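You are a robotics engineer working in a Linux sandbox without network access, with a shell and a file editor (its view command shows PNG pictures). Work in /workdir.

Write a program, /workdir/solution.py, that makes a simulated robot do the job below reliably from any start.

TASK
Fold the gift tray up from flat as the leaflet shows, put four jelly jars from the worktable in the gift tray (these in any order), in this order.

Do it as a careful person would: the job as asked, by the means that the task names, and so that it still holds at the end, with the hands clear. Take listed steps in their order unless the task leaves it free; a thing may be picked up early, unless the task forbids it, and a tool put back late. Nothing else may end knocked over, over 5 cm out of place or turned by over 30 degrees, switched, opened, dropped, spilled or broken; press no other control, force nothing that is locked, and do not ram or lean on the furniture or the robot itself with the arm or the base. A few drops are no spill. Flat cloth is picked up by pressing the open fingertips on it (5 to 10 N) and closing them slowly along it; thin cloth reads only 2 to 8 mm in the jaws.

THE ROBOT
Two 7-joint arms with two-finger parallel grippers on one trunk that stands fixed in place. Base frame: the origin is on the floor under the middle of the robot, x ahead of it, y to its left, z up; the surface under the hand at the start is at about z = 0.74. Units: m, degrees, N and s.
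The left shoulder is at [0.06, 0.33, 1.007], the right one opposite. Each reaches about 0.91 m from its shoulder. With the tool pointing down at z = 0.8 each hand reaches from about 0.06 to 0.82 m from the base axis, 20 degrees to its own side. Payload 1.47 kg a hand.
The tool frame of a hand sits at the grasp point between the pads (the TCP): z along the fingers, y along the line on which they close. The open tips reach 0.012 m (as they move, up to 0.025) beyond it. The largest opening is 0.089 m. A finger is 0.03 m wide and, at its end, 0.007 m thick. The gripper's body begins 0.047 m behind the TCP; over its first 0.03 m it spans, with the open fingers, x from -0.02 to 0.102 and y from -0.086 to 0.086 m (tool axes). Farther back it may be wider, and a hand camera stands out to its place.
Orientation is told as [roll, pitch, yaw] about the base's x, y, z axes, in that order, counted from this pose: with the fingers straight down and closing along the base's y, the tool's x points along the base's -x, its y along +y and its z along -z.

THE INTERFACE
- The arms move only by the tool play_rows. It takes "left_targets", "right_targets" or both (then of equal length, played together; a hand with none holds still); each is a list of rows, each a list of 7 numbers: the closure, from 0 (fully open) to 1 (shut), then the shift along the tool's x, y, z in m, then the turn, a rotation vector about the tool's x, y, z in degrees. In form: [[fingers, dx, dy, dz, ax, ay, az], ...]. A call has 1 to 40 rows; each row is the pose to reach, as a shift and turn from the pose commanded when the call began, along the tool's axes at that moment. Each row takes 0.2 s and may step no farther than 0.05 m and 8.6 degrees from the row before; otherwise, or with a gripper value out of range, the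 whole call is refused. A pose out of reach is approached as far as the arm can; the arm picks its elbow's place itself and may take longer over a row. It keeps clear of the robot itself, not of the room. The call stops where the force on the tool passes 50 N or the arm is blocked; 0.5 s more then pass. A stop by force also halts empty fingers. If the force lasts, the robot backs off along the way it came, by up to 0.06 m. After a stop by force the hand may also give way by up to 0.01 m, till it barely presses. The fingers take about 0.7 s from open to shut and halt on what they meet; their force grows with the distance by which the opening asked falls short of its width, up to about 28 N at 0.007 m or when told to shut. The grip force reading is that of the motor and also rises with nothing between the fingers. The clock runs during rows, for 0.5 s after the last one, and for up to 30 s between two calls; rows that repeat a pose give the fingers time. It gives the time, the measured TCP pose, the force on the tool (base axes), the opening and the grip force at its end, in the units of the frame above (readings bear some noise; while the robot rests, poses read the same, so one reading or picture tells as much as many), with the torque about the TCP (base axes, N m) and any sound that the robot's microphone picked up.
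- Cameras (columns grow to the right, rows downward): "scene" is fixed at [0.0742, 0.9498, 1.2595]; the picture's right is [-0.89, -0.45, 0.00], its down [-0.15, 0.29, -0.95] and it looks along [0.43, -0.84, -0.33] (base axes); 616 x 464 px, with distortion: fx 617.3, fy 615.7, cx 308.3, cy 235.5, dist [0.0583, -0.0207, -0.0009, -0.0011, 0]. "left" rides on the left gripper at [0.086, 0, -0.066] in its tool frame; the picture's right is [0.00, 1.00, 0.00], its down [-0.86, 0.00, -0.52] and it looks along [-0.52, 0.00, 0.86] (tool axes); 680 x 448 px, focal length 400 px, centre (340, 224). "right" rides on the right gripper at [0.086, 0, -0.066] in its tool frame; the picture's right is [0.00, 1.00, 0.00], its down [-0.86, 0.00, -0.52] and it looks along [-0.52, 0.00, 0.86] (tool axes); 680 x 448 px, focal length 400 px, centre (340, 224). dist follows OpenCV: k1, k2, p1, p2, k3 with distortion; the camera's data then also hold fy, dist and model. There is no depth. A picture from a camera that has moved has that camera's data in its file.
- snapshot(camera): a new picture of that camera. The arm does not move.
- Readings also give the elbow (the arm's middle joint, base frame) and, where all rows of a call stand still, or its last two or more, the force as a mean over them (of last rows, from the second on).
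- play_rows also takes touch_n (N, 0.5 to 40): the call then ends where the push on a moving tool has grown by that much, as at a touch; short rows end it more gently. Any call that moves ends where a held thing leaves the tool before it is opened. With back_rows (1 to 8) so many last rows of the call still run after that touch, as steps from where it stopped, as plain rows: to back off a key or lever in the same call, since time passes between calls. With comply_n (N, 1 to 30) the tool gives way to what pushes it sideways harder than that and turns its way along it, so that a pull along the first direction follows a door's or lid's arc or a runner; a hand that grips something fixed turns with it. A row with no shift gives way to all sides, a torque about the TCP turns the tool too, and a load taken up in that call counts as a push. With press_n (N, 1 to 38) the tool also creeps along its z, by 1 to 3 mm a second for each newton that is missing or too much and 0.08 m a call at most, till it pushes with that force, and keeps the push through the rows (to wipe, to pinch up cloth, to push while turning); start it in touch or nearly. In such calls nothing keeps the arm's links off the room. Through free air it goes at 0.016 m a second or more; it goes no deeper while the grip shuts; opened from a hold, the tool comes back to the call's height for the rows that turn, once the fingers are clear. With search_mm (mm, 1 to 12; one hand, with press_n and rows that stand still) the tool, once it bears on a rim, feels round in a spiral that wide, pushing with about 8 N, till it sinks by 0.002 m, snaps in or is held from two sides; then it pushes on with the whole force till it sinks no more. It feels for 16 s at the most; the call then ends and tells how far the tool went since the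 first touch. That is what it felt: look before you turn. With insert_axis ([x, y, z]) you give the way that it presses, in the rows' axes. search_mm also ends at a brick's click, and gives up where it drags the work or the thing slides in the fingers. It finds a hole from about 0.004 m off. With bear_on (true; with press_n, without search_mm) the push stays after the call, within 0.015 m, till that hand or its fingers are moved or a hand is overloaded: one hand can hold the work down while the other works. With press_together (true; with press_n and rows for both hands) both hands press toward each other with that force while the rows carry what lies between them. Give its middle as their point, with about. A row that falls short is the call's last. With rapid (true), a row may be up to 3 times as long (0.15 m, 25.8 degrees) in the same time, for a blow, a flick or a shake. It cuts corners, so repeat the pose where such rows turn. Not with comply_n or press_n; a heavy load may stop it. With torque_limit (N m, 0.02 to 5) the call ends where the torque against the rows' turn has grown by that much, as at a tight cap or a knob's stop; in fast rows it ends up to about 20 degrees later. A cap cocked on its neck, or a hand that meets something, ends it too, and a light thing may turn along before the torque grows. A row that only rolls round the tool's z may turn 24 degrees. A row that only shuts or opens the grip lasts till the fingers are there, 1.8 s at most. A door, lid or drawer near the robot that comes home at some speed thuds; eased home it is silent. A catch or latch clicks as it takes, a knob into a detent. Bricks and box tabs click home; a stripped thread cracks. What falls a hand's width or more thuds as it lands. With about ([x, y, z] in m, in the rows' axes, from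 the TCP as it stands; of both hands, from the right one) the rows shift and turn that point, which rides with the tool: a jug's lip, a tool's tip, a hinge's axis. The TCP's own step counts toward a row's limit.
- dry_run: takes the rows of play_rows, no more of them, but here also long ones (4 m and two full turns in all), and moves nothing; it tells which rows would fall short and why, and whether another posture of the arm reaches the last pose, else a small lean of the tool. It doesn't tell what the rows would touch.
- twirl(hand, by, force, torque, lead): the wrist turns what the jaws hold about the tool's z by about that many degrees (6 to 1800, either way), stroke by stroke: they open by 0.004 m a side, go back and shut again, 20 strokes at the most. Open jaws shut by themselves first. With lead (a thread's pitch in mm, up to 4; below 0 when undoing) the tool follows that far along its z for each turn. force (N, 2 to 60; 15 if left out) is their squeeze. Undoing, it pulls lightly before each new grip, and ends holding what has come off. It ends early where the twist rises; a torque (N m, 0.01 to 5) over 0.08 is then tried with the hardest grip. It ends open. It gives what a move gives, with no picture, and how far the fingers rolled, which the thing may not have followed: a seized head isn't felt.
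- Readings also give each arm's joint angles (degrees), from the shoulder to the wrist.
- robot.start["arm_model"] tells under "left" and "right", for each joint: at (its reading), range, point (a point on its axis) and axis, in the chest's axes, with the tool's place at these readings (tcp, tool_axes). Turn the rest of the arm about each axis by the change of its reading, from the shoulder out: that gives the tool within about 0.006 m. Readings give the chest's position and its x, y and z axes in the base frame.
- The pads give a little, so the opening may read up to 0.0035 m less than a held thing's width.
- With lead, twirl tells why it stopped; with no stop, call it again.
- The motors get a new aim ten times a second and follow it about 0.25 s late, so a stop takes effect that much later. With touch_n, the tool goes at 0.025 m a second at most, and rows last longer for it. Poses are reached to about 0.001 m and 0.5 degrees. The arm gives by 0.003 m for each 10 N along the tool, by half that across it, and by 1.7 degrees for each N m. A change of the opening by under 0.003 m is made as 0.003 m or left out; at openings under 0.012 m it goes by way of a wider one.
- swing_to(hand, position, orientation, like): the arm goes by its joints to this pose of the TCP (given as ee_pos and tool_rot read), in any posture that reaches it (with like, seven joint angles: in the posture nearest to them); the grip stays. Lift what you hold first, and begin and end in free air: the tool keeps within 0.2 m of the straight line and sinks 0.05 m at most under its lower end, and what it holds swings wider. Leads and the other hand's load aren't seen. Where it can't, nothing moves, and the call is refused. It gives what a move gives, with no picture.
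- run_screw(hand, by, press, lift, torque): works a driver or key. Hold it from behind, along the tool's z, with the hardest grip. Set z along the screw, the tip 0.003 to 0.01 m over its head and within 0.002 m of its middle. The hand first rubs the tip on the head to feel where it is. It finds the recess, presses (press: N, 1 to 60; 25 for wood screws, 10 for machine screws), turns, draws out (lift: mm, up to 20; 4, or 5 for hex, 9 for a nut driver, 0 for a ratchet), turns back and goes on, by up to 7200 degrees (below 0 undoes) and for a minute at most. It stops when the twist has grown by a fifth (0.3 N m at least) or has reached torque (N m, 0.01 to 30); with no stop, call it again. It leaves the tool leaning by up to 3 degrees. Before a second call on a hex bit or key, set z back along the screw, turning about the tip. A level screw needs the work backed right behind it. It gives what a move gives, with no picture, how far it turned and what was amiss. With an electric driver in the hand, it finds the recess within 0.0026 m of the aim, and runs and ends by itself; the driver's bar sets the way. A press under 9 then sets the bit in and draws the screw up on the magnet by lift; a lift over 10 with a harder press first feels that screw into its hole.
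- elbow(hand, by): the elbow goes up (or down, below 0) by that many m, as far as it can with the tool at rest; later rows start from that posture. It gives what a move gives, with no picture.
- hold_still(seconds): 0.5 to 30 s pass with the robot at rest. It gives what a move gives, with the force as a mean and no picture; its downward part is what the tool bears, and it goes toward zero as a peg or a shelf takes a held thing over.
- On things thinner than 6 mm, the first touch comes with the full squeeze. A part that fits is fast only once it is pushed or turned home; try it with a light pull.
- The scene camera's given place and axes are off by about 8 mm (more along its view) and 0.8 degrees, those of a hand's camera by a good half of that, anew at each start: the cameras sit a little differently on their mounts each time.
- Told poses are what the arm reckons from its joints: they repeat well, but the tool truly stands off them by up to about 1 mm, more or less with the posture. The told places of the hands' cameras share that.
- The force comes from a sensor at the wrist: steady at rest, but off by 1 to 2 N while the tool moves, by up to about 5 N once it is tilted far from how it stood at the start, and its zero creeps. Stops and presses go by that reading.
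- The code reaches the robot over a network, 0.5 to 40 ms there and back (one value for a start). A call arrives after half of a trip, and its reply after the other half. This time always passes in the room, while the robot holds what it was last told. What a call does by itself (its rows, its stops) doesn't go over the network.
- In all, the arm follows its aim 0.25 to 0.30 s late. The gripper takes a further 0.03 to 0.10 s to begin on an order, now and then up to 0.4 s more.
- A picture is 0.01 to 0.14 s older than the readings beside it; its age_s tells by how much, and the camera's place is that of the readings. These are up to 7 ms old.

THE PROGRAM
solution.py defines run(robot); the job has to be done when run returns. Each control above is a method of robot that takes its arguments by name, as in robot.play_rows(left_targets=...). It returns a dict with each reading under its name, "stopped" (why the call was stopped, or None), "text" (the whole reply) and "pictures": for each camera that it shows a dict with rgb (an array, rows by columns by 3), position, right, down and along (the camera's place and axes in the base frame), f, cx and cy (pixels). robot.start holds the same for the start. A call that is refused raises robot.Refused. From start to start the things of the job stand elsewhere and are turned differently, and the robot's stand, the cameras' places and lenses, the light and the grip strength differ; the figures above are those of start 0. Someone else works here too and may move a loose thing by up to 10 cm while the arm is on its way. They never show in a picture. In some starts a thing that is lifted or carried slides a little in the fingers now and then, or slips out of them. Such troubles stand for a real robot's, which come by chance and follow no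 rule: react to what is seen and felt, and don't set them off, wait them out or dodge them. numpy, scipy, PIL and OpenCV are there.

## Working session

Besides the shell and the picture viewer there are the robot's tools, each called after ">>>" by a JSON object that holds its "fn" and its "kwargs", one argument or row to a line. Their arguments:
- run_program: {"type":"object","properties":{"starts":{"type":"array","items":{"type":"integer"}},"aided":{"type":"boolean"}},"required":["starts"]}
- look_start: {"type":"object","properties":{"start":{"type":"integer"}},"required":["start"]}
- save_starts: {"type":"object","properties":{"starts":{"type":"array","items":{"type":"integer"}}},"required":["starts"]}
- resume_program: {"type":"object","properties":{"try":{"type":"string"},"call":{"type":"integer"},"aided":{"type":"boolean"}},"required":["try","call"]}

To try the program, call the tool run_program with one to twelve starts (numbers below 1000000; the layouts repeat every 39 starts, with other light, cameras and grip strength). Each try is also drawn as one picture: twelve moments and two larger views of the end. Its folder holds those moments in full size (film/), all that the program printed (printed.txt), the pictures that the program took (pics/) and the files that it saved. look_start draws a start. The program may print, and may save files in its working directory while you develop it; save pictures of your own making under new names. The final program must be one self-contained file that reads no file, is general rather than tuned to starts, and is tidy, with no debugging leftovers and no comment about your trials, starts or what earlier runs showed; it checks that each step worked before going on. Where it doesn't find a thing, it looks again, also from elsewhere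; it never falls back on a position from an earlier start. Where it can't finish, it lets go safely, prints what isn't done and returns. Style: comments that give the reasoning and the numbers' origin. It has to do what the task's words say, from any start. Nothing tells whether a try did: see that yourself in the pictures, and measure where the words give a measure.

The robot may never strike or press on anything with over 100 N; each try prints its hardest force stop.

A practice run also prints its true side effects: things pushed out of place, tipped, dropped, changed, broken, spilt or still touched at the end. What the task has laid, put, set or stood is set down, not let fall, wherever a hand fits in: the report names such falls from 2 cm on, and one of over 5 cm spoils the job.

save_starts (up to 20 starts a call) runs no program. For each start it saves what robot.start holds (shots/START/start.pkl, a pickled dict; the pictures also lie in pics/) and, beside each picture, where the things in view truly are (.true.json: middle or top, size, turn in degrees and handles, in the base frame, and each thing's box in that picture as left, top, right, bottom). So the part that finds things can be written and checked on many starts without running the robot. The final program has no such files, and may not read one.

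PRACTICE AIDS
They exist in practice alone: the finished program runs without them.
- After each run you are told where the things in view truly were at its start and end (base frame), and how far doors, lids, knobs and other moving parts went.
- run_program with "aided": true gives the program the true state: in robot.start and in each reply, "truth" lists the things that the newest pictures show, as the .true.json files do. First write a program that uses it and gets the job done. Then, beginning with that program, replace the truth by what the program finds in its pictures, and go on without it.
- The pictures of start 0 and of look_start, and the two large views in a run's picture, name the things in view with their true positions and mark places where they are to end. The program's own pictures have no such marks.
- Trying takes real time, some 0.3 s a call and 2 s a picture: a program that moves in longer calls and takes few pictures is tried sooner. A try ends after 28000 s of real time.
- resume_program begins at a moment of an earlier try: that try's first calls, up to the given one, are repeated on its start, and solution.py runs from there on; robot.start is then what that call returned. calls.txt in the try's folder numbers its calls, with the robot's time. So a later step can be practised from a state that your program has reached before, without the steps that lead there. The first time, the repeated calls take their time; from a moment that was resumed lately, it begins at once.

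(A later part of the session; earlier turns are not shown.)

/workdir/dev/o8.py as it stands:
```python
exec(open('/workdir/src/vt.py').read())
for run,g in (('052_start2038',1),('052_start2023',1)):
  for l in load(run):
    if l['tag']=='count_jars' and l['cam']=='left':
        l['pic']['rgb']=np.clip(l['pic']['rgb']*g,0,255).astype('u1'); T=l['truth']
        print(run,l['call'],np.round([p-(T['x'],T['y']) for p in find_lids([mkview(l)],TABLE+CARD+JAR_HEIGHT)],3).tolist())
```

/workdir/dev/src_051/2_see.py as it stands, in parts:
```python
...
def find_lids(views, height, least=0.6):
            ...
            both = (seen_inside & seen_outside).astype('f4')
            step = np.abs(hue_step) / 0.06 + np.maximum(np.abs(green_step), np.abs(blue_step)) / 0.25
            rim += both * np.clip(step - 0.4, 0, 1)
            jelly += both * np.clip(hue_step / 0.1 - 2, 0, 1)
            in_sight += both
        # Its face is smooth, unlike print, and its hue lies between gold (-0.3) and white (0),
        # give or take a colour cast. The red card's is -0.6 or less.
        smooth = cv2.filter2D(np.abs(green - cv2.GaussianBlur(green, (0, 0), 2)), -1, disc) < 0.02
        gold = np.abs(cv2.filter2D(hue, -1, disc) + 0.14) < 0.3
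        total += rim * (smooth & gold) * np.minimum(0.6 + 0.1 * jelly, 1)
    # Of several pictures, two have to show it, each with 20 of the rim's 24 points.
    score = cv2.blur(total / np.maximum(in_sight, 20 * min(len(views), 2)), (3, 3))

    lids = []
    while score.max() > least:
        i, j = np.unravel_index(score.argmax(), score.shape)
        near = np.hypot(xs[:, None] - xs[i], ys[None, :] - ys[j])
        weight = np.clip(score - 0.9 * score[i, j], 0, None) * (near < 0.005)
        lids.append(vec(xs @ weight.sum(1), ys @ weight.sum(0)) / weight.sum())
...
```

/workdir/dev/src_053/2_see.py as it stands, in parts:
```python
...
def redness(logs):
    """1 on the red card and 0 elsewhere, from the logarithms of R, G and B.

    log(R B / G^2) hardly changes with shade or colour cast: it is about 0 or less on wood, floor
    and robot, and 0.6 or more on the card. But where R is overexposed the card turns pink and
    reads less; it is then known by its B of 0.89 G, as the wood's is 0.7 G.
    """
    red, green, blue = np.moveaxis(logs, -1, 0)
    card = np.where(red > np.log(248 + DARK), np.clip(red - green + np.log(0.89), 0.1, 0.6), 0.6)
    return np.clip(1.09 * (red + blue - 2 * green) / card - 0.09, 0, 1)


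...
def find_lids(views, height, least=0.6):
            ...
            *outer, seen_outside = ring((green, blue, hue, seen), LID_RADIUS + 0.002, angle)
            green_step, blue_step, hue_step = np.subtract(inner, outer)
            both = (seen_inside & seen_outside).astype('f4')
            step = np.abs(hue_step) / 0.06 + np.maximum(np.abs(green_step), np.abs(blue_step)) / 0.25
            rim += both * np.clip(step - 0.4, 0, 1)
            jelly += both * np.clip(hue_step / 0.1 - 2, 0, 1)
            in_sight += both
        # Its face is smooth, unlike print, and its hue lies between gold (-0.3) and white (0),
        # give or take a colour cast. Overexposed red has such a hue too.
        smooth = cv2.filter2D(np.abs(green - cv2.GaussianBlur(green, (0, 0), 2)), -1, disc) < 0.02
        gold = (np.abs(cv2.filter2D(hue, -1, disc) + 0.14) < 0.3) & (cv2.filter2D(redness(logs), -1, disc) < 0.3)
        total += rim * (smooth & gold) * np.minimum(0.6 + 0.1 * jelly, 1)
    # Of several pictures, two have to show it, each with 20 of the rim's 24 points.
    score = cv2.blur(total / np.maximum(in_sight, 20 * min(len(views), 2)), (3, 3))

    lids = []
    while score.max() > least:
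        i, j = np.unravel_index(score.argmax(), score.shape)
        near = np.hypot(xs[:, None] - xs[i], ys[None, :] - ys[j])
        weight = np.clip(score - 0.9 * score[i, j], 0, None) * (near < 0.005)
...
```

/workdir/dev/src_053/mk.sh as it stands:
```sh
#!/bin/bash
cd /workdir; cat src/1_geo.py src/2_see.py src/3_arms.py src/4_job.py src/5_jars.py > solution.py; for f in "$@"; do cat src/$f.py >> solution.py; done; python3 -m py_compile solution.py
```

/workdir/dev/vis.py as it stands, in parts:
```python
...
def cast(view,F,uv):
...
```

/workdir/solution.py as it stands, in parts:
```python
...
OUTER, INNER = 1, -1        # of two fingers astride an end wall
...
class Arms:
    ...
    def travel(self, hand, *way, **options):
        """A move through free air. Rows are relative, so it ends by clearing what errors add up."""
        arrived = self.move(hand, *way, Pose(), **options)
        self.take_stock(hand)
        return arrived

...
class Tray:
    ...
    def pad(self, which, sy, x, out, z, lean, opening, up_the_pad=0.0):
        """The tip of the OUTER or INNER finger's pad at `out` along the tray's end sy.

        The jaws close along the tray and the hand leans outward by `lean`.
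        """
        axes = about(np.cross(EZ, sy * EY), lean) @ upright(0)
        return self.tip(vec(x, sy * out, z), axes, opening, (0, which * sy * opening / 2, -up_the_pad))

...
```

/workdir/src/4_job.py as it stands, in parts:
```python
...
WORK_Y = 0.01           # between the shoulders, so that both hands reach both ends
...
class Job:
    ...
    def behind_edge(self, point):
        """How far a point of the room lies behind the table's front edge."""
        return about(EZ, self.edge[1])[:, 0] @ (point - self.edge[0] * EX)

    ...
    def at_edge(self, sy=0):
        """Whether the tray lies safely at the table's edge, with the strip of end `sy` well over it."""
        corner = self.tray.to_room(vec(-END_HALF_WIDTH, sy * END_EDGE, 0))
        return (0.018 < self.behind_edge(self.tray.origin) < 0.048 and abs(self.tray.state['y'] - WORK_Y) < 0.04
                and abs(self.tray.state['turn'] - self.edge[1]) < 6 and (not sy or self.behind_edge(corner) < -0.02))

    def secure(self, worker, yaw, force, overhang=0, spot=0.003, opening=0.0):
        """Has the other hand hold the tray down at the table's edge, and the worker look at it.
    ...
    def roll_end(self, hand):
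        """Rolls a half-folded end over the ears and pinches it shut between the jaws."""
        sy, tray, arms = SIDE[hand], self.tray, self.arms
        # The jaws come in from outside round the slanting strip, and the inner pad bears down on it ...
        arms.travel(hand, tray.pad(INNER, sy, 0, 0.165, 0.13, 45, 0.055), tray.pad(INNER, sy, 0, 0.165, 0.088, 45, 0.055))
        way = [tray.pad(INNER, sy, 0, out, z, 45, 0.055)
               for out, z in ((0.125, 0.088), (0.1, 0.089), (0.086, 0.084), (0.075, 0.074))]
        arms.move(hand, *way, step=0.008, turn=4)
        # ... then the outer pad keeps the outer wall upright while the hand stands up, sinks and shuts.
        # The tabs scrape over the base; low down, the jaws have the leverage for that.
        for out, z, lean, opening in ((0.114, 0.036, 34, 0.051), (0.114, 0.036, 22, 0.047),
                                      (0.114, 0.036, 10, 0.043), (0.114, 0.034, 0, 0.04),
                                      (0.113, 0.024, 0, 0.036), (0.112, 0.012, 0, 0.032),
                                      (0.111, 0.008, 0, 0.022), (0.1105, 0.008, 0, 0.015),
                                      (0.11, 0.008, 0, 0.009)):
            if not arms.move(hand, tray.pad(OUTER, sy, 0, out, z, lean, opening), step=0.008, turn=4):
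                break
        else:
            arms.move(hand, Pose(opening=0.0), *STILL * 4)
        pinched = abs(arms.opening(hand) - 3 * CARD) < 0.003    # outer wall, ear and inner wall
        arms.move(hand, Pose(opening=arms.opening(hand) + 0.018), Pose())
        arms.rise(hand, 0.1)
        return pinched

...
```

```bash
cd /workdir; python3 - <<'E'
p='src/2_see.py'; s=open(p).read()
old="    return np.clip(1.09 * (red + blue - 2 * green) / card - 0.09, 0, 1)\n"
new="    return np.clip(((red + blue - 2 * green) / card - 0.08) / 0.92, 0, 1)       # up to 0.08 is grain\n"
assert old in s; s=s.replace(old,new)
old="        gold = (np.abs(cv2.filter2D(hue, -1, disc) + 0.14) < 0.3) & (cv2.filter2D(redness(logs), -1, disc) < 0.3)\n"
new="        gold = np.abs(cv2.filter2D(hue, -1, disc) + 0.14) < 0.3\n        gold &= cv2.filter2D(redness(logs), -1, disc) < 0.3\n"
assert old in s; s=s.replace(old,new)
s=s.replace("# give or take a colour cast. Overexposed red has such a hue too.","# give or take a colour cast. Overexposed card has such a hue too, but is still red.")
open(p,'w').write(s)
p='src/4_job.py'; s=open(p).read()
old='''        return (0.018 < self.behind_edge(self.tray.origin) < 0.048 and abs(self.tray.state['y'] - WORK_Y) < 0.04
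                and abs(self.tray.state['turn'] - self.edge[1]) < 6 and (not sy or self.behind_edge(corner) < -0.02))
'''
new='''        return (0.018 < self.behind_edge(self.tray.origin) < 0.048
                and abs(self.tray.state['y'] - WORK_Y) < 0.04 and abs(self.tray.state['turn'] - self.edge[1]) < 6
                and (not sy or self.behind_edge(corner) < -0.02))
'''
assert old in s; s=s.replace(old,new)
old="        arms.travel(hand, tray.pad(INNER, sy, 0, 0.165, 0.13, 45, 0.055), tray.pad(INNER, sy, 0, 0.165, 0.088, 45, 0.055))\n"
new="        arms.travel(hand, *(tray.pad(INNER, sy, 0, 0.165, z, 45, 0.055) for z in (0.13, 0.088)))\n"
assert old in s; s=s.replace(old,new)
open(p,'w').write(s)
E
src/mk.sh; rm -rf dev/src_053; cp -r src dev/src_053; python3 dev/o8.py | head -4; python3 dev/o5.py | head -2 | cut -c1-80; awk 'length>115' solution.py; tail -20 solution.py; md5sum solution.py
```

```text
052_start2038 304 []
052_start2038 375 [[0.028, 0.042]]
052_start2038 420 [[0.027, 0.042], [0.026, 0.003], [0.03, -0.032]]
052_start2038 465 [[-0.024, 0.041], [0.027, 0.042], [0.026, 0.002], [0.032, -0.039], [-0.011, -0.061]]
3 (np.float64(0.9962121212121212), np.int64(263)) [np.float64(6.9), np.float64(-
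4 (np.float64(0.9817351598173516), np.int64(215)) [np.float64(7.5), np.float64(-
                self.release(hand)
        for hand in SIDE:
            self.park(hand)


def run(robot):
    job = Job(robot)
    steps = {'bring the blank to the edge': job.prepare,
             'fold the long walls up': job.fold_walls,
             'fold the ears in': job.fold_ears,
             'roll the ends over and lock them': job.fold_ends,
             'slide the tray back': job.slide_back,
             'put the jars in': job.fill}
    try:
        for name in list(steps):
            steps[name]()
            del steps[name]
    except (Unfinished, robot.Refused) as trouble:
        print(f'Stopped: {trouble}. Not done: {"; ".join(steps)}. Jars in the tray: {len(job.placed)} of 4.')
    job.withdraw()
244f785437c363a30d97dc754e7d8188  solution.py
```

>>> {"fn": "run_program", "kwargs": {
  "starts": [5000,5001,5002,5003,5004,5005,5006,5007,5008,5009,5010,5011],
  "aided": false
}}

```text
start 5000: the program ran to its end; ended at 895 s after 376 calls; force stops 0; side effects: none; picture: runs/053_start5000/film.png
truly, at the start (base frame, m): gift tray middle [0.603, -0.084, 0.741], turned -96.0 degrees; jelly jar middle [0.784, 0.019, 0.768], turned -112.0 degrees; gift tray inside top [0.607, -0.085, 0.743], turned -96.0 degrees; jelly jar middle [0.807, 0.089, 0.768], turned -77.0 degrees; jelly jar middle [0.834, -0.05, 0.768], turned -90.0 degrees; jelly jar middle [0.788, -0.136, 0.768], turned -86.0 degrees; gift tray right front ear middle [0.498, -0.208, 0.741], turned to 0.0 degrees (shut 90.0, open 0.0); gift tray front wall middle [0.511, -0.074, 0.741], turned to 0.0 degrees (shut 90.0, open 0.0); gift tray right outer wall middle [0.589, -0.218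, 0.741], turned to 0.0 degrees (shut 90.0, open 0.0); gift tray right wall top middle [0.586, -0.248, 0.741], turned to 0.0 degrees (shut 90.0, open 0.0); gift tray left front ear middle [0.526, 0.059, 0.741], turned to 0.0 degrees (shut 90.0, open 0.0); gift tray right inner wall middle [0.583, -0.277, 0.741], turned to 0.0 degrees (shut 90.0, open 0.0); gift tray left inner wall middle [0.624, 0.109, 0.741], turned to 0.0 degrees (shut 90.0, open 0.0); gift tray left wall top middle [0.621, 0.08, 0.741], turned to 0.0 degrees (shut 90.0, open 0.0); gift tray left outer wall middle [0.618, 0.05, 0.741], turned to 0.0 degrees (shut 90.0, open 0.0); gift tray right back ear middle [0.681, -0.228, 0.741], turned to 0.0 degrees (shut 90.0, open 0.0)
truly, at the end (base frame, m): gift tray middle [0.524, 0.012, 0.741], turned -91.0 degrees; jelly jar middle [0.554, 0.054, 0.771], turned -98.0 degrees; gift tray inside top [0.528, 0.012, 0.743], turned -91.0 degrees; jelly jar middle [0.554, -0.032, 0.771], turned -63.0 degrees; jelly jar middle [0.504, 0.054, 0.771], turned -73.0 degrees; jelly jar middle [0.501, -0.031, 0.771], turned -80.0 degrees; gift tray left wall top middle [0.525, 0.117, 0.794], turned to 92.5 degrees (shut 90.0, open 0.0); gift tray right wall top middle [0.522, -0.093, 0.794], turned to 92.8 degrees (shut 90.0, open 0.0); gift tray left front ear middle [0.487, 0.118, 0.767], turned to 89.6 degrees (shut 90.0, open 0.0); gift tray left outer wall middle [0.525, 0.121, 0.768], turned to 89.5 degrees (shut 90.0, open 0.0); gift tray right front ear middle [0.485, -0.092, 0.767], turned to 89.6 degrees (shut 90.0, open 0.0); gift tray right outer wall middle [0.522, -0.096, 0.768], turned to 89.5 degrees (shut 90.0, open 0.0); gift tray left inner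 wall middle [0.525, 0.114, 0.768], turned to 86.7 degrees (shut 90.0, open 0.0); gift tray right inner wall middle [0.522, -0.089, 0.768], turned to 86.4 degrees (shut 90.0, open 0.0); gift tray front wall middle [0.457, 0.013, 0.768], turned to 89.4 degrees (shut 90.0, open 0.0); gift tray back wall middle [0.59, 0.012, 0.768], turned to 90.1 degrees (shut 90.0, open 0.0)
truly, parts that move: gift tray right front ear turns from 90 (shut) to 0 (open) degrees: 0 at the start, -65.2 to 147.5 on the way, 89.6 at the end; gift tray front wall turns from 90 (shut) to 0 (open) degrees: 0 at the start, 0 to 156.7 on the way, 89.4 at the end; gift tray right outer wall turns from 90 (shut) to 0 (open) degrees: 0 at the start, 0 to 90.5 on the way, 89.5 at the end; gift tray right wall top turns from 90 (shut) to 0 (open) degrees: 0 at the start, 0 to 98.5 on the way, 92.8 at the end; gift tray left front ear turns from 90 (shut) to 0 (open) degrees: 0 at the start, -65.2 to 151.8 on the way, 89.6 at the end; gift tray right inner wall turns from 90 (shut) to 0 (open) degrees: 0 at the start, 0 to 109 on the way, 86.4 at the end; gift tray left inner wall turns from 90 (shut) to 0 (open) degrees: 0 at the start, 0 to 107.8 on the way, 86.7 at the end; gift tray left wall top turns from 90 (shut) to 0 (open) degrees: 0 at the start, 0 to 98.9 on the way, 92.5 at the end

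start 5001: the program ran to its end; ended at 934 s after 382 calls; force stops 0; side effects: none; picture: runs/053_start5001/film.png
truly, at the start (base frame, m): gift tray middle [0.609, -0.072, 0.741], turned 72.0 degrees; jelly jar middle [0.775, 0.102, 0.768], turned -65.0 degrees; gift tray inside top [0.605, -0.071, 0.743], turned 72.0 degrees; jelly jar middle [0.768, -0.074, 0.768], turned -75.0 degrees; jelly jar middle [0.778, -0.005, 0.768], turned -78.0 degrees; jelly jar middle [0.796, -0.202, 0.768], turned -92.0 degrees; gift tray left back ear middle [0.48, -0.172, 0.741], turned to 0.0 degrees (shut 90.0, open 0.0); gift tray left inner wall middle [0.549, -0.257, 0.741], turned to 0.0 degrees (shut 90.0, open 0.0); gift tray left wall top middle [0.558, -0.229, 0.741], turned to 0.0 degrees (shut 90.0, open 0.0); gift tray left outer wall middle [0.567, -0.201, 0.741], turned to 0.0 degrees (shut 90.0, open 0.0); gift tray right back ear middle [0.563, 0.084, 0.741], turned to 0.0 degrees (shut 90.0, open 0.0); gift tray back wall middle [0.52, -0.044, 0.741], turned to 0.0 degrees (shut 90.0, open 0.0); gift tray right outer wall middle [0.65, 0.056, 0.741], turned to 0.0 degrees (shut 90.0, open 0.0); gift tray right wall top middle [0.659, 0.085, 0.741], turned to 0.0 degrees (shut 90.0, open 0.0); gift tray left front ear middle [0.655, -0.228, 0.741], turned to 0.0 degrees (shut 90.0, open 0.0); gift tray right inner wall middle [0.668, 0.113, 0.741], turned to 0.0 degrees (shut 90.0, open 0.0)
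truly, at the end (base frame, m): gift tray middle [0.521, 0.008, 0.741], turned 90.0 degrees; jelly jar middle [0.555, 0.05, 0.771], turned -71.0 degrees; gift tray inside top [0.517, 0.008, 0.743], turned 90.0 degrees; jelly jar middle [0.553, -0.033, 0.771], turned -60.0 degrees; jelly jar middle [0.502, 0.051, 0.771], turned -74.0 degrees; jelly jar middle [0.502, -0.032, 0.771], turned -67.0 degrees; gift tray left wall top middle [0.52, -0.097, 0.794], turned to 94.1 degrees (shut 90.0, open 0.0); gift tray right wall top middle [0.522, 0.113, 0.794], turned to 92.5 degrees (shut 90.0, open 0.0); gift tray left outer wall middle [0.52, -0.101, 0.768], turned to 89.5 degrees (shut 90.0, open 0.0); gift tray right outer wall middle [0.522, 0.116, 0.768], turned to 89.5 degrees (shut 90.0, open 0.0); gift tray left inner wall middle [0.52, -0.093, 0.768], turned to 85.2 degrees (shut 90.0, open 0.0); gift tray right inner wall middle [0.522, 0.109, 0.768], turned to 86.7 degrees (shut 90.0, open 0.0); gift tray left front ear middle [0.557, -0.097, 0.767], turned to 89.6 degrees (shut 90.0, open 0.0); gift tray right front ear middle [0.559, 0.113, 0.767], turned to 89.6 degrees (shut 90.0, open 0.0); gift tray back wall middle [0.454, 0.008, 0.768], turned to 89.5 degrees (shut 90.0, open 0.0); gift tray front wall middle [0.588, 0.007, 0.768], turned to 89.4 degrees (shut 90.0, open 0.0)
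truly, parts that move: gift tray left back ear turns from 90 (shut) to 0 (open) degrees: 0 at the start, -65.3 to 149.8 on the way, 89.6 at the end; gift tray left inner wall turns from 90 (shut) to 0 (open) degrees: 0 at the start, 0 to 99.5 on the way, 85.2 at the end; gift tray left wall top turns from 90 (shut) to 0 (open) degrees: 0 at the start, 0 to 98.5 on the way, 94.1 at the end; gift tray left outer wall turns from 90 (shut) to 0 (open) degrees: 0 at the start, 0 to 90.5 on the way, 89.5 at the end; gift tray right back ear turns from 90 (shut) to 0 (open) degrees: 0 at the start, -65.3 to 148.2 on the way, 89.6 at the end; gift tray back wall turns from 90 (shut) to 0 (open) degrees: 0 at the start, 0 to 156.7 on the way, 89.5 at the end; gift tray right outer wall turns from 90 (shut) to 0 (open) degrees: 0 at the start, 0 to 90.5 on the way, 89.5 at the end; gift tray right wall top turns from 90 (shut) to 0 (open) degrees: 0 at the start, 0 to 98.5 on the way, 92.5 at the end

start 5002: the program ran to its end; ended at 904 s after 375 calls; force stops 0; side effects: none; picture: runs/053_start5002/film.png
truly, at the start (base frame, m): gift tray middle [0.584, 0.062, 0.741], turned -77.0 degrees; jelly jar middle [0.822, 0.229, 0.768], turned -97.0 degrees; gift tray inside top [0.588, 0.063, 0.743], turned -77.0 degrees; jelly jar middle [0.785, 0.136, 0.768], turned -69.0 degrees; jelly jar middle [0.774, -0.049, 0.768], turned -114.0 degrees; jelly jar middle [0.842, 0.064, 0.768], turned -77.0 degrees; gift tray right front ear middle [0.526, -0.09, 0.741], turned to 0.0 degrees (shut 90.0, open 0.0); gift tray right inner wall middle [0.629, -0.127, 0.741], turned to 0.0 degrees (shut 90.0, open 0.0); gift tray right wall top middle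 [0.622, -0.098, 0.741], turned to 0.0 degrees (shut 90.0, open 0.0); gift tray right outer wall middle [0.615, -0.069, 0.741], turned to 0.0 degrees (shut 90.0, open 0.0); gift tray front wall middle [0.493, 0.04, 0.741], turned to 0.0 degrees (shut 90.0, open 0.0); chew tower leaflet middle [0.731, -0.37, 0.873], turned 90.0 degrees; gift tray right back ear middle [0.705, -0.047, 0.741], turned to 0.0 degrees (shut 90.0, open 0.0); gift tray left front ear middle [0.463, 0.171, 0.741], turned to 0.0 degrees (shut 90.0, open 0.0); gift tray left inner wall middle [0.539, 0.251, 0.741], turned to 0.0 degrees (shut 90.0, open 0.0); gift tray left wall top middle [0.545, 0.222, 0.741], turned to 0.0 degrees (shut 90.0, open 0.0)
truly, at the end (base frame, m): gift tray middle [0.522, 0.008, 0.741], turned -90.0 degrees; jelly jar middle [0.556, 0.05, 0.771], turned -103.0 degrees; gift tray inside top [0.526, 0.008, 0.743], turned -90.0 degrees; jelly jar middle [0.554, -0.035, 0.771], turned -65.0 degrees; jelly jar middle [0.503, 0.051, 0.771], turned -92.0 degrees; jelly jar middle [0.503, -0.034, 0.771], turned -72.0 degrees; gift tray right wall top middle [0.521, -0.098, 0.794], turned to 93.0 degrees (shut 90.0, open 0.0); gift tray left wall top middle [0.523, 0.113, 0.794], turned to 92.7 degrees (shut 90.0, open 0.0); gift tray right outer wall middle [0.521, -0.101, 0.768], turned to 89.5 degrees (shut 90.0, open 0.0); gift tray left outer wall middle [0.523, 0.116, 0.768], turned to 89.5 degrees (shut 90.0, open 0.0); gift tray right inner wall middle [0.521, -0.094, 0.768], turned to 86.2 degrees (shut 90.0, open 0.0); gift tray left inner wall middle [0.523, 0.109, 0.768], turned to 86.6 degrees (shut 90.0, open 0.0); gift tray right back ear middle [0.559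, -0.098, 0.767], turned to 89.6 degrees (shut 90.0, open 0.0); gift tray left back ear middle [0.56, 0.113, 0.767], turned to 89.6 degrees (shut 90.0, open 0.0); chew tower leaflet middle [0.731, -0.37, 0.873], turned 90.0 degrees; gift tray front wall middle [0.455, 0.008, 0.768], turned to 89.7 degrees (shut 90.0, open 0.0)
truly, parts that move: gift tray right front ear turns from 90 (shut) to 0 (open) degrees: 0 at the start, -68.4 to 148.8 on the way, 89.6 at the end; gift tray right inner wall turns from 90 (shut) to 0 (open) degrees: 0 at the start, 0 to 108.7 on the way, 86.2 at the end; gift tray right wall top turns from 90 (shut) to 0 (open) degrees: 0 at the start, 0 to 98.8 on the way, 93 at the end; gift tray right outer wall turns from 90 (shut) to 0 (open) degrees: 0 at the start, 0 to 90.5 on the way, 89.5 at the end; gift tray front wall turns from 90 (shut) to 0 (open) degrees: 0 at the start, 0 to 157.7 on the way, 89.7 at the end; gift tray right back ear turns from 90 (shut) to 0 (open) degrees: 0 at the start, -67 to 147.4 on the way, 89.6 at the end; gift tray left front ear turns from 90 (shut) to 0 (open) degrees: 0 at the start, -68.4 to 148.9 on the way, 89.6 at the end; gift tray left inner wall turns from 90 (shut) to 0 (open) degrees: 0 at the start, 0 to 108.5 on the way, 86.6 at the end

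start 5003: the program ran to its end; ended at 890 s after 373 calls; force stops 0; side effects: none; picture: runs/053_start5003/film.png
truly, at the start (base frame, m): gift tray middle [0.558, -0.032, 0.741], turned -87.0 degrees; jelly jar middle [0.818, 0.026, 0.768], turned -103.0 degrees; gift tray inside top [0.562, -0.031, 0.743], turned -87.0 degrees; jelly jar middle [0.811, 0.107, 0.768], turned -92.0 degrees; jelly jar middle [0.776, 0.201, 0.768], turned -110.0 degrees; jelly jar middle [0.776, -0.073, 0.768], turned -93.0 degrees; gift tray left front ear middle [0.459, 0.097, 0.741], turned to 0.0 degrees (shut 90.0, open 0.0); gift tray left inner wall middle [0.547, 0.162, 0.741], turned to 0.0 degrees (shut 90.0, open 0.0); gift tray left wall top middle [0.548, 0.133, 0.741], turned to 0.0 degrees (shut 90.0, open 0.0); gift tray left outer wall middle [0.55, 0.103, 0.741], turned to 0.0 degrees (shut 90.0, open 0.0); gift tray right front ear middle [0.475, -0.171, 0.741], turned to 0.0 degrees (shut 90.0, open 0.0); gift tray front wall middle [0.465, -0.037, 0.741], turned to 0.0 degrees (shut 90.0, open 0.0); gift tray right outer wall middle [0.567, -0.166, 0.741], turned to 0.0 degrees (shut 90.0, open 0.0); gift tray right wall top middle [0.568, -0.196, 0.741], turned to 0.0 degrees (shut 90.0, open 0.0); gift tray right inner wall middle [0.57, -0.225, 0.741], turned to 0.0 degrees (shut 90.0, open 0.0); gift tray left back ear middle [0.642, 0.108, 0.741], turned to 0.0 degrees (shut 90.0, open 0.0)
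truly, at the end (base frame, m): gift tray middle [0.522, 0.012, 0.741], turned -90.0 degrees; jelly jar middle [0.554, 0.053, 0.771], turned -106.0 degrees; gift tray inside top [0.526, 0.012, 0.743], turned -90.0 degrees; jelly jar middle [0.553, -0.032, 0.771], turned -88.0 degrees; jelly jar middle [0.503, 0.053, 0.771], turned -88.0 degrees; jelly jar middle [0.503, -0.031, 0.771], turned -99.0 degrees; gift tray left wall top middle [0.523, 0.117, 0.794], turned to 94.1 degrees (shut 90.0, open 0.0); gift tray right wall top middle [0.521, -0.093, 0.794], turned to 92.8 degrees (shut 90.0, open 0.0); gift tray left outer wall middle [0.523, 0.12, 0.768], turned to 89.5 degrees (shut 90.0, open 0.0); gift tray right outer wall middle [0.521, -0.097, 0.768], turned to 89.5 degrees (shut 90.0, open 0.0); gift tray left inner wall middle [0.522, 0.113, 0.768], turned to 85.2 degrees (shut 90.0, open 0.0); gift tray right inner wall middle [0.521, -0.09, 0.768], turned to 86.4 degrees (shut 90.0, open 0.0); gift tray left back ear middle [0.56, 0.117, 0.767], turned to 89.6 degrees (shut 90.0, open 0.0); gift tray right back ear middle [0.558, -0.094, 0.767], turned to 89.6 degrees (shut 90.0, open 0.0); chew tower leaflet middle [0.731, -0.42, 0.873], turned 90.0 degrees; gift tray front wall middle [0.455, 0.012, 0.768], turned to 89.4 degrees (shut 90.0, open 0.0)
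truly, parts that move: gift tray left front ear turns from 90 (shut) to 0 (open) degrees: 0 at the start, -62.5 to 149.9 on the way, 89.6 at the end; gift tray left inner wall turns from 90 (shut) to 0 (open) degrees: 0 at the start, 0 to 99.5 on the way, 85.2 at the end; gift tray left wall top turns from 90 (shut) to 0 (open) degrees: 0 at the start, 0 to 98.6 on the way, 94.1 at the end; gift tray left outer wall turns from 90 (shut) to 0 (open) degrees: 0 at the start, 0 to 90.5 on the way, 89.5 at the end; gift tray right front ear turns from 90 (shut) to 0 (open) degrees: 0 at the start, -62.5 to 148.7 on the way, 89.6 at the end; gift tray front wall turns from 90 (shut) to 0 (open) degrees: 0 at the start, 0 to 155.8 on the way, 89.4 at the end; gift tray right outer wall turns from 90 (shut) to 0 (open) degrees: 0 at the start, 0 to 90.5 on the way, 89.5 at the end; gift tray right wall top turns from 90 (shut) to 0 (open) degrees: 0 at the start, 0 to 98.6 on the way, 92.8 at the end

start 5004: the program ran to its end; ended at 925 s after 392 calls; force stops 0; side effects: none; picture: runs/053_start5004/film.png
truly, at the start (base frame, m): gift tray middle [0.576, -0.061, 0.741], turned -56.0 degrees; jelly jar middle [0.781, -0.068, 0.768], turned -99.0 degrees; gift tray inside top [0.579, -0.059, 0.743], turned -56.0 degrees; jelly jar middle [0.772, -0.214, 0.768], turned -96.0 degrees; jelly jar middle [0.772, 0.085, 0.768], turned -82.0 degrees; jelly jar middle [0.787, 0.016, 0.768], turned -111.0 degrees; gift tray left inner wall middle [0.467, 0.1, 0.741], turned to 0.0 degrees (shut 90.0, open 0.0); gift tray left wall top middle [0.484, 0.075, 0.741], turned to 0.0 degrees (shut 90.0, open 0.0); gift tray left outer wall middle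 [0.5, 0.051, 0.741], turned to 0.0 degrees (shut 90.0, open 0.0); gift tray left back ear middle [0.577, 0.102, 0.741], turned to 0.0 degrees (shut 90.0, open 0.0); gift tray left front ear middle [0.425, -0.001, 0.741], turned to 0.0 degrees (shut 90.0, open 0.0); gift tray front wall middle [0.499, -0.113, 0.741], turned to 0.0 degrees (shut 90.0, open 0.0); gift tray right front ear middle [0.575, -0.224, 0.741], turned to 0.0 degrees (shut 90.0, open 0.0); gift tray back wall middle [0.653, -0.009, 0.741], turned to 0.0 degrees (shut 90.0, open 0.0); gift tray right outer wall middle [0.652, -0.173, 0.741], turned to 0.0 degrees (shut 90.0, open 0.0); gift tray right wall top middle [0.668, -0.198, 0.741], turned to 0.0 degrees (shut 90.0, open 0.0)
truly, at the end (base frame, m): gift tray middle [0.527, 0.012, 0.741], turned -90.0 degrees; jelly jar middle [0.558, 0.053, 0.771], turned -42.0 degrees; gift tray inside top [0.531, 0.012, 0.743], turned -90.0 degrees; jelly jar middle [0.56, -0.03, 0.771], turned -69.0 degrees; jelly jar middle [0.508, 0.053, 0.771], turned -93.0 degrees; jelly jar middle [0.507, -0.032, 0.771], turned -106.0 degrees; gift tray left wall top middle [0.526, 0.117, 0.794], turned to 93.4 degrees (shut 90.0, open 0.0); gift tray right wall top middle [0.527, -0.094, 0.794], turned to 93.3 degrees (shut 90.0, open 0.0); gift tray left front ear middle [0.489, 0.117, 0.767], turned to 89.6 degrees (shut 90.0, open 0.0); gift tray left outer wall middle [0.526, 0.12, 0.768], turned to 89.5 degrees (shut 90.0, open 0.0); gift tray right front ear middle [0.49, -0.094, 0.767], turned to 89.6 degrees (shut 90.0, open 0.0); gift tray right outer wall middle [0.527, -0.097, 0.768], turned to 89.5 degrees (shut 90.0, open 0.0); gift tray left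 inner wall middle [0.526, 0.113, 0.768], turned to 85.8 degrees (shut 90.0, open 0.0); gift tray right inner wall middle [0.527, -0.09, 0.768], turned to 86.0 degrees (shut 90.0, open 0.0); gift tray left back ear middle [0.563, 0.117, 0.767], turned to 89.6 degrees (shut 90.0, open 0.0); gift tray right back ear middle [0.564, -0.093, 0.767], turned to 89.6 degrees (shut 90.0, open 0.0)
truly, parts that move: gift tray left inner wall turns from 90 (shut) to 0 (open) degrees: 0 at the start, 0 to 108.8 on the way, 85.8 at the end; gift tray left wall top turns from 90 (shut) to 0 (open) degrees: 0 at the start, 0 to 98.6 on the way, 93.4 at the end; gift tray left outer wall turns from 90 (shut) to 0 (open) degrees: 0 at the start, 0 to 90.5 on the way, 89.5 at the end; gift tray left back ear turns from 90 (shut) to 0 (open) degrees: 0 at the start, -59.4 to 150.9 on the way, 89.6 at the end; gift tray left front ear turns from 90 (shut) to 0 (open) degrees: 0 at the start, -70.5 to 149.8 on the way, 89.6 at the end; gift tray front wall turns from 90 (shut) to 0 (open) degrees: 0 at the start, 0 to 158.3 on the way, 89.4 at the end; gift tray right front ear turns from 90 (shut) to 0 (open) degrees: 0 at the start, -70.5 to 146.7 on the way, 89.6 at the end; gift tray back wall turns from 90 (shut) to 0 (open) degrees: 0 at the start, 0 to 154.9 on the way, 89.4 at the end

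start 5005: the program ran to its end; ended at 918 s after 389 calls; force stops 0; side effects: none; picture: runs/053_start5005/film.png
truly, at the start (base frame, m): gift tray middle [0.533, 0.033, 0.741], turned -71.0 degrees; jelly jar middle [0.722, -0.167, 0.768], turned -103.0 degrees; gift tray inside top [0.537, 0.034, 0.743], turned -71.0 degrees; jelly jar middle [0.742, 0.11, 0.768], turned -98.0 degrees; jelly jar middle [0.777, 0.035, 0.768], turned -113.0 degrees; jelly jar middle [0.735, -0.039, 0.768], turned -89.0 degrees; gift tray left inner wall middle [0.471, 0.217, 0.741], turned to 0.0 degrees (shut 90.0, open 0.0); gift tray left wall top middle [0.48, 0.189, 0.741], turned to 0.0 degrees (shut 90.0, open 0.0); gift tray left front ear middle [0.403, 0.13, 0.741], turned to 0.0 degrees (shut 90.0, open 0.0); gift tray left outer wall middle [0.49, 0.161, 0.741], turned to 0.0 degrees (shut 90.0, open 0.0); gift tray right front ear middle [0.49, -0.124, 0.741], turned to 0.0 degrees (shut 90.0, open 0.0); gift tray left back ear middle [0.577, 0.19, 0.741], turned to 0.0 degrees (shut 90.0, open 0.0); gift tray front wall middle [0.445, 0.003, 0.741], turned to 0.0 degrees (shut 90.0, open 0.0); gift tray right wall top middle [0.587, -0.123, 0.741], turned to 0.0 degrees (shut 90.0, open 0.0); gift tray right inner wall middle [0.596, -0.151, 0.741], turned to 0.0 degrees (shut 90.0, open 0.0); gift tray right outer wall middle [0.577, -0.095, 0.741], turned to 0.0 degrees (shut 90.0, open 0.0)
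truly, at the end (base frame, m): gift tray middle [0.474, 0.009, 0.741], turned -90.0 degrees; jelly jar middle [0.506, 0.051, 0.771], turned -79.0 degrees; gift tray inside top [0.478, 0.009, 0.743], turned -90.0 degrees; jelly jar middle [0.506, -0.034, 0.771], turned -84.0 degrees; jelly jar middle [0.458, 0.051, 0.771], turned -98.0 degrees; jelly jar middle [0.455, -0.034, 0.771], turned -108.0 degrees; gift tray right wall top middle [0.473, -0.097, 0.794], turned to 92.7 degrees (shut 90.0, open 0.0); gift tray left wall top middle [0.475, 0.114, 0.794], turned to 93.4 degrees (shut 90.0, open 0.0); gift tray left front ear middle [0.438, 0.114, 0.767], turned to 89.6 degrees (shut 90.0, open 0.0); gift tray right outer wall middle [0.473, -0.1, 0.768], turned to 89.5 degrees (shut 90.0, open 0.0); gift tray left outer wall middle [0.475, 0.117, 0.768], turned to 89.5 degrees (shut 90.0, open 0.0); gift tray right inner wall middle [0.473, -0.093, 0.768], turned to 86.5 degrees (shut 90.0, open 0.0); gift tray left inner wall middle [0.475, 0.11, 0.768], turned to 85.9 degrees (shut 90.0, open 0.0); gift tray right back ear middle [0.511, -0.097, 0.767], turned to 89.6 degrees (shut 90.0, open 0.0); gift tray left back ear middle [0.512, 0.114, 0.767], turned to 89.6 degrees (shut 90.0, open 0.0); gift tray front wall middle [0.407, 0.009, 0.768], turned to 89.4 degrees (shut 90.0, open 0.0)
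truly, parts that move: gift tray left inner wall turns from 90 (shut) to 0 (open) degrees: 0 at the start, 0 to 108.1 on the way, 85.9 at the end; gift tray left wall top turns from 90 (shut) to 0 (open) degrees: 0 at the start, 0 to 98.6 on the way, 93.4 at the end; gift tray left front ear turns from 90 (shut) to 0 (open) degrees: 0 at the start, -65.7 to 152 on the way, 89.6 at the end; gift tray left outer wall turns from 90 (shut) to 0 (open) degrees: 0 at the start, 0 to 90.5 on the way, 89.5 at the end; gift tray right front ear turns from 90 (shut) to 0 (open) degrees: 0 at the start, -65.7 to 148.8 on the way, 89.6 at the end; gift tray left back ear turns from 90 (shut) to 0 (open) degrees: 0 at the start, -76.1 to 148.3 on the way, 89.6 at the end; gift tray front wall turns from 90 (shut) to 0 (open) degrees: 0 at the start, 0 to 156.8 on the way, 89.4 at the end; gift tray right wall top turns from 90 (shut) to 0 (open) degrees: 0 at the start, 0 to 98.7 on the way, 92.7 at the end

start 5006: the program ran to its end; ended at 908 s after 377 calls; force stops 0; side effects: none; picture: runs/053_start5006/film.png
truly, at the start (base frame, m): gift tray middle [0.536, 0.088, 0.741], turned -109.0 degrees; jelly jar middle [0.735, 0.038, 0.768], turned -115.0 degrees; gift tray inside top [0.54, 0.087, 0.743], turned -109.0 degrees; jelly jar middle [0.718, 0.148, 0.768], turned -78.0 degrees; jelly jar middle [0.735, -0.049, 0.768], turned -82.0 degrees; jelly jar middle [0.725, -0.166, 0.768], turned -78.0 degrees; gift tray left outer wall middle [0.581, 0.216, 0.741], turned to 0.0 degrees (shut 90.0, open 0.0); gift tray left wall top middle [0.591, 0.244, 0.741], turned to 0.0 degrees (shut 90.0, open 0.0); gift tray left inner wall middle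 [0.601, 0.271, 0.741], turned to 0.0 degrees (shut 90.0, open 0.0); gift tray left front ear middle [0.494, 0.245, 0.741], turned to 0.0 degrees (shut 90.0, open 0.0); gift tray left back ear middle [0.668, 0.185, 0.741], turned to 0.0 degrees (shut 90.0, open 0.0); gift tray front wall middle [0.449, 0.119, 0.741], turned to 0.0 degrees (shut 90.0, open 0.0); gift tray back wall middle [0.624, 0.057, 0.741], turned to 0.0 degrees (shut 90.0, open 0.0); gift tray right inner wall middle [0.472, -0.095, 0.741], turned to 0.0 degrees (shut 90.0, open 0.0); gift tray right wall top middle [0.482, -0.067, 0.741], turned to 0.0 degrees (shut 90.0, open 0.0); gift tray right outer wall middle [0.492, -0.039, 0.741], turned to 0.0 degrees (shut 90.0, open 0.0)
truly, at the end (base frame, m): gift tray middle [0.472, 0.012, 0.741], turned -90.0 degrees; jelly jar middle [0.505, 0.054, 0.771], turned -74.0 degrees; gift tray inside top [0.476, 0.012, 0.743], turned -90.0 degrees; jelly jar middle [0.504, -0.03, 0.771], turned -53.0 degrees; jelly jar middle [0.452, 0.054, 0.771], turned -78.0 degrees; jelly jar middle [0.453, -0.031, 0.771], turned -110.0 degrees; gift tray left wall top middle [0.472, 0.117, 0.794], turned to 93.0 degrees (shut 90.0, open 0.0); gift tray right wall top middle [0.472, -0.093, 0.794], turned to 93.7 degrees (shut 90.0, open 0.0); gift tray left outer wall middle [0.472, 0.121, 0.768], turned to 89.5 degrees (shut 90.0, open 0.0); gift tray right outer wall middle [0.472, -0.096, 0.768], turned to 89.5 degrees (shut 90.0, open 0.0); gift tray left inner wall middle [0.472, 0.114, 0.768], turned to 86.2 degrees (shut 90.0, open 0.0); gift tray right inner wall middle [0.472, -0.089, 0.768], turned to 85.5 degrees (shut 90.0, open 0.0); gift tray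 left back ear middle [0.509, 0.117, 0.767], turned to 89.6 degrees (shut 90.0, open 0.0); gift tray right back ear middle [0.51, -0.093, 0.767], turned to 89.6 degrees (shut 90.0, open 0.0); gift tray front wall middle [0.405, 0.012, 0.768], turned to 89.4 degrees (shut 90.0, open 0.0); chew tower leaflet middle [0.681, -0.47, 0.873], turned 90.0 degrees
truly, parts that move: gift tray left outer wall turns from 90 (shut) to 0 (open) degrees: 0 at the start, 0 to 90.5 on the way, 89.5 at the end; gift tray left wall top turns from 90 (shut) to 0 (open) degrees: 0 at the start, 0 to 99.4 on the way, 93 at the end; gift tray left inner wall turns from 90 (shut) to 0 (open) degrees: 0 at the start, 0 to 108.9 on the way, 86.2 at the end; gift tray left front ear turns from 90 (shut) to 0 (open) degrees: 0 at the start, -63.9 to 152.7 on the way, 89.6 at the end; gift tray left back ear turns from 90 (shut) to 0 (open) degrees: 0 at the start, -66.2 to 148.9 on the way, 89.6 at the end; gift tray front wall turns from 90 (shut) to 0 (open) degrees: 0 at the start, 0 to 156.3 on the way, 89.4 at the end; gift tray back wall turns from 90 (shut) to 0 (open) degrees: 0 at the start, 0 to 157 on the way, 89.4 at the end; gift tray right inner wall turns from 90 (shut) to 0 (open) degrees: 0 at the start, 0 to 108.3 on the way, 85.5 at the end

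start 5007: the program ran to its end; ended at 902 s after 374 calls; force stops 0; side effects: none; picture: runs/053_start5007/film.png
truly, at the start (base frame, m): gift tray middle [0.603, 0.11, 0.741], turned -115.0 degrees; jelly jar middle [0.783, -0.065, 0.768], turned -90.0 degrees; gift tray inside top [0.607, 0.108, 0.743], turned -115.0 degrees; jelly jar middle [0.79, 0.196, 0.768], turned -79.0 degrees; jelly jar middle [0.82, 0.088, 0.768], turned -96.0 degrees; jelly jar middle [0.807, 0.004, 0.768], turned -97.0 degrees; gift tray right inner wall middle [0.52, -0.066, 0.741], turned to 0.0 degrees (shut 90.0, open 0.0); gift tray left front ear middle [0.578, 0.27, 0.741], turned to 0.0 degrees (shut 90.0, open 0.0); gift tray right wall top middle [0.533, -0.039, 0.741], turned to 0.0 degrees (shut 90.0, open 0.0); gift tray right outer wall middle [0.545, -0.012, 0.741], turned to 0.0 degrees (shut 90.0, open 0.0); gift tray right front ear middle [0.463, 0.027, 0.741], turned to 0.0 degrees (shut 90.0, open 0.0); gift tray front wall middle [0.519, 0.149, 0.741], turned to 0.0 degrees (shut 90.0, open 0.0); gift tray right back ear middle [0.628, -0.051, 0.741], turned to 0.0 degrees (shut 90.0, open 0.0); gift tray left outer wall middle [0.661, 0.232, 0.741], turned to 0.0 degrees (shut 90.0, open 0.0); gift tray left wall top middle [0.674, 0.259, 0.741], turned to 0.0 degrees (shut 90.0, open 0.0); gift tray left inner wall middle [0.686, 0.285, 0.741], turned to 0.0 degrees (shut 90.0, open 0.0)
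truly, at the end (base frame, m): gift tray middle [0.524, 0.011, 0.741], turned -90.0 degrees; jelly jar middle [0.555, 0.052, 0.771], turned -76.0 degrees; gift tray inside top [0.528, 0.011, 0.743], turned -90.0 degrees; jelly jar middle [0.554, -0.032, 0.771], turned -75.0 degrees; jelly jar middle [0.504, 0.053, 0.771], turned -88.0 degrees; jelly jar middle [0.503, -0.032, 0.771], turned -92.0 degrees; gift tray right wall top middle [0.523, -0.094, 0.794], turned to 93.3 degrees (shut 90.0, open 0.0); gift tray left wall top middle [0.525, 0.116, 0.794], turned to 92.7 degrees (shut 90.0, open 0.0); gift tray right outer wall middle [0.523, -0.098, 0.768], turned to 89.5 degrees (shut 90.0, open 0.0); gift tray left outer wall middle [0.525, 0.119, 0.768], turned to 89.5 degrees (shut 90.0, open 0.0); gift tray right inner wall middle [0.523, -0.091, 0.768], turned to 85.9 degrees (shut 90.0, open 0.0); gift tray left inner wall middle [0.524, 0.112, 0.768], turned to 86.5 degrees (shut 90.0, open 0.0); gift tray right back ear middle [0.56, -0.095, 0.767], turned to 89.6 degrees (shut 90.0, open 0.0); gift tray left back ear middle [0.562, 0.116, 0.767], turned to 89.6 degrees (shut 90.0, open 0.0); chew tower leaflet middle [0.731, -0.42, 0.873], turned 90.0 degrees; gift tray front wall middle [0.457, 0.011, 0.768], turned to 89.4 degrees (shut 90.0, open 0.0)
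truly, parts that move: gift tray right inner wall turns from 90 (shut) to 0 (open) degrees: 0 at the start, 0 to 109.8 on the way, 85.9 at the end; gift tray left front ear turns from 90 (shut) to 0 (open) degrees: 0 at the start, -68.4 to 151 on the way, 89.6 at the end; gift tray right wall top turns from 90 (shut) to 0 (open) degrees: 0 at the start, 0 to 98.6 on the way, 93.3 at the end; gift tray right outer wall turns from 90 (shut) to 0 (open) degrees: 0 at the start, 0 to 90.5 on the way, 89.5 at the end; gift tray right front ear turns from 90 (shut) to 0 (open) degrees: 0 at the start, -68.4 to 146.6 on the way, 89.6 at the end; gift tray front wall turns from 90 (shut) to 0 (open) degrees: 0 at the start, 0 to 157.6 on the way, 89.4 at the end; gift tray right back ear turns from 90 (shut) to 0 (open) degrees: 0 at the start, -74.1 to 147.6 on the way, 89.6 at the end; gift tray left outer wall turns from 90 (shut) to 0 (open) degrees: 0 at the start, 0 to 90.5 on the way, 89.5 at the end

start 5008: the program ran to its end; ended at 885 s after 375 calls; force stops 0; side effects: none; picture: runs/053_start5008/film.png
truly, at the start (base frame, m): gift tray middle [0.57, 0.063, 0.741], turned -92.0 degrees; jelly jar middle [0.837, -0.088, 0.768], turned -118.0 degrees; gift tray inside top [0.574, 0.063, 0.743], turned -92.0 degrees; jelly jar middle [0.793, 0.178, 0.768], turned -100.0 degrees; jelly jar middle [0.803, 0.002, 0.768], turned -85.0 degrees; jelly jar middle [0.795, 0.099, 0.768], turned -81.0 degrees; gift tray left front ear middle [0.482, 0.2, 0.741], turned to 0.0 degrees (shut 90.0, open 0.0); gift tray front wall middle [0.477, 0.065, 0.741], turned to 0.0 degrees (shut 90.0, open 0.0); gift tray left outer wall middle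 [0.574, 0.198, 0.741], turned to 0.0 degrees (shut 90.0, open 0.0); gift tray left wall top middle [0.575, 0.228, 0.741], turned to 0.0 degrees (shut 90.0, open 0.0); gift tray left inner wall middle [0.576, 0.257, 0.741], turned to 0.0 degrees (shut 90.0, open 0.0); gift tray right front ear middle [0.474, -0.069, 0.741], turned to 0.0 degrees (shut 90.0, open 0.0); gift tray left back ear middle [0.666, 0.195, 0.741], turned to 0.0 degrees (shut 90.0, open 0.0); gift tray right inner wall middle [0.564, -0.131, 0.741], turned to 0.0 degrees (shut 90.0, open 0.0); gift tray right wall top middle [0.565, -0.102, 0.741], turned to 0.0 degrees (shut 90.0, open 0.0); gift tray right outer wall middle [0.566, -0.072, 0.741], turned to 0.0 degrees (shut 90.0, open 0.0)
truly, at the end (base frame, m): gift tray middle [0.524, 0.01, 0.741], turned -90.0 degrees; jelly jar middle [0.556, 0.052, 0.771], turned -95.0 degrees; gift tray inside top [0.528, 0.01, 0.743], turned -90.0 degrees; jelly jar middle [0.556, -0.031, 0.771], turned -77.0 degrees; jelly jar middle [0.504, 0.052, 0.771], turned -75.0 degrees; jelly jar middle [0.504, -0.032, 0.771], turned -93.0 degrees; gift tray left wall top middle [0.524, 0.116, 0.794], turned to 93.2 degrees (shut 90.0, open 0.0); gift tray right wall top middle [0.524, -0.095, 0.794], turned to 93.8 degrees (shut 90.0, open 0.0); gift tray left outer wall middle [0.524, 0.119, 0.768], turned to 89.5 degrees (shut 90.0, open 0.0); gift tray right outer wall middle [0.524, -0.098, 0.768], turned to 89.5 degrees (shut 90.0, open 0.0); gift tray left inner wall middle [0.524, 0.112, 0.768], turned to 86.1 degrees (shut 90.0, open 0.0); gift tray right inner wall middle [0.524, -0.091, 0.768], turned to 85.5 degrees (shut 90.0, open 0.0);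 gift tray left back ear middle [0.561, 0.116, 0.767], turned to 89.6 degrees (shut 90.0, open 0.0); gift tray right back ear middle [0.562, -0.095, 0.767], turned to 89.6 degrees (shut 90.0, open 0.0); chew tower leaflet middle [0.731, -0.42, 0.873], turned 90.0 degrees; gift tray front wall middle [0.457, 0.01, 0.768], turned to 89.4 degrees (shut 90.0, open 0.0)
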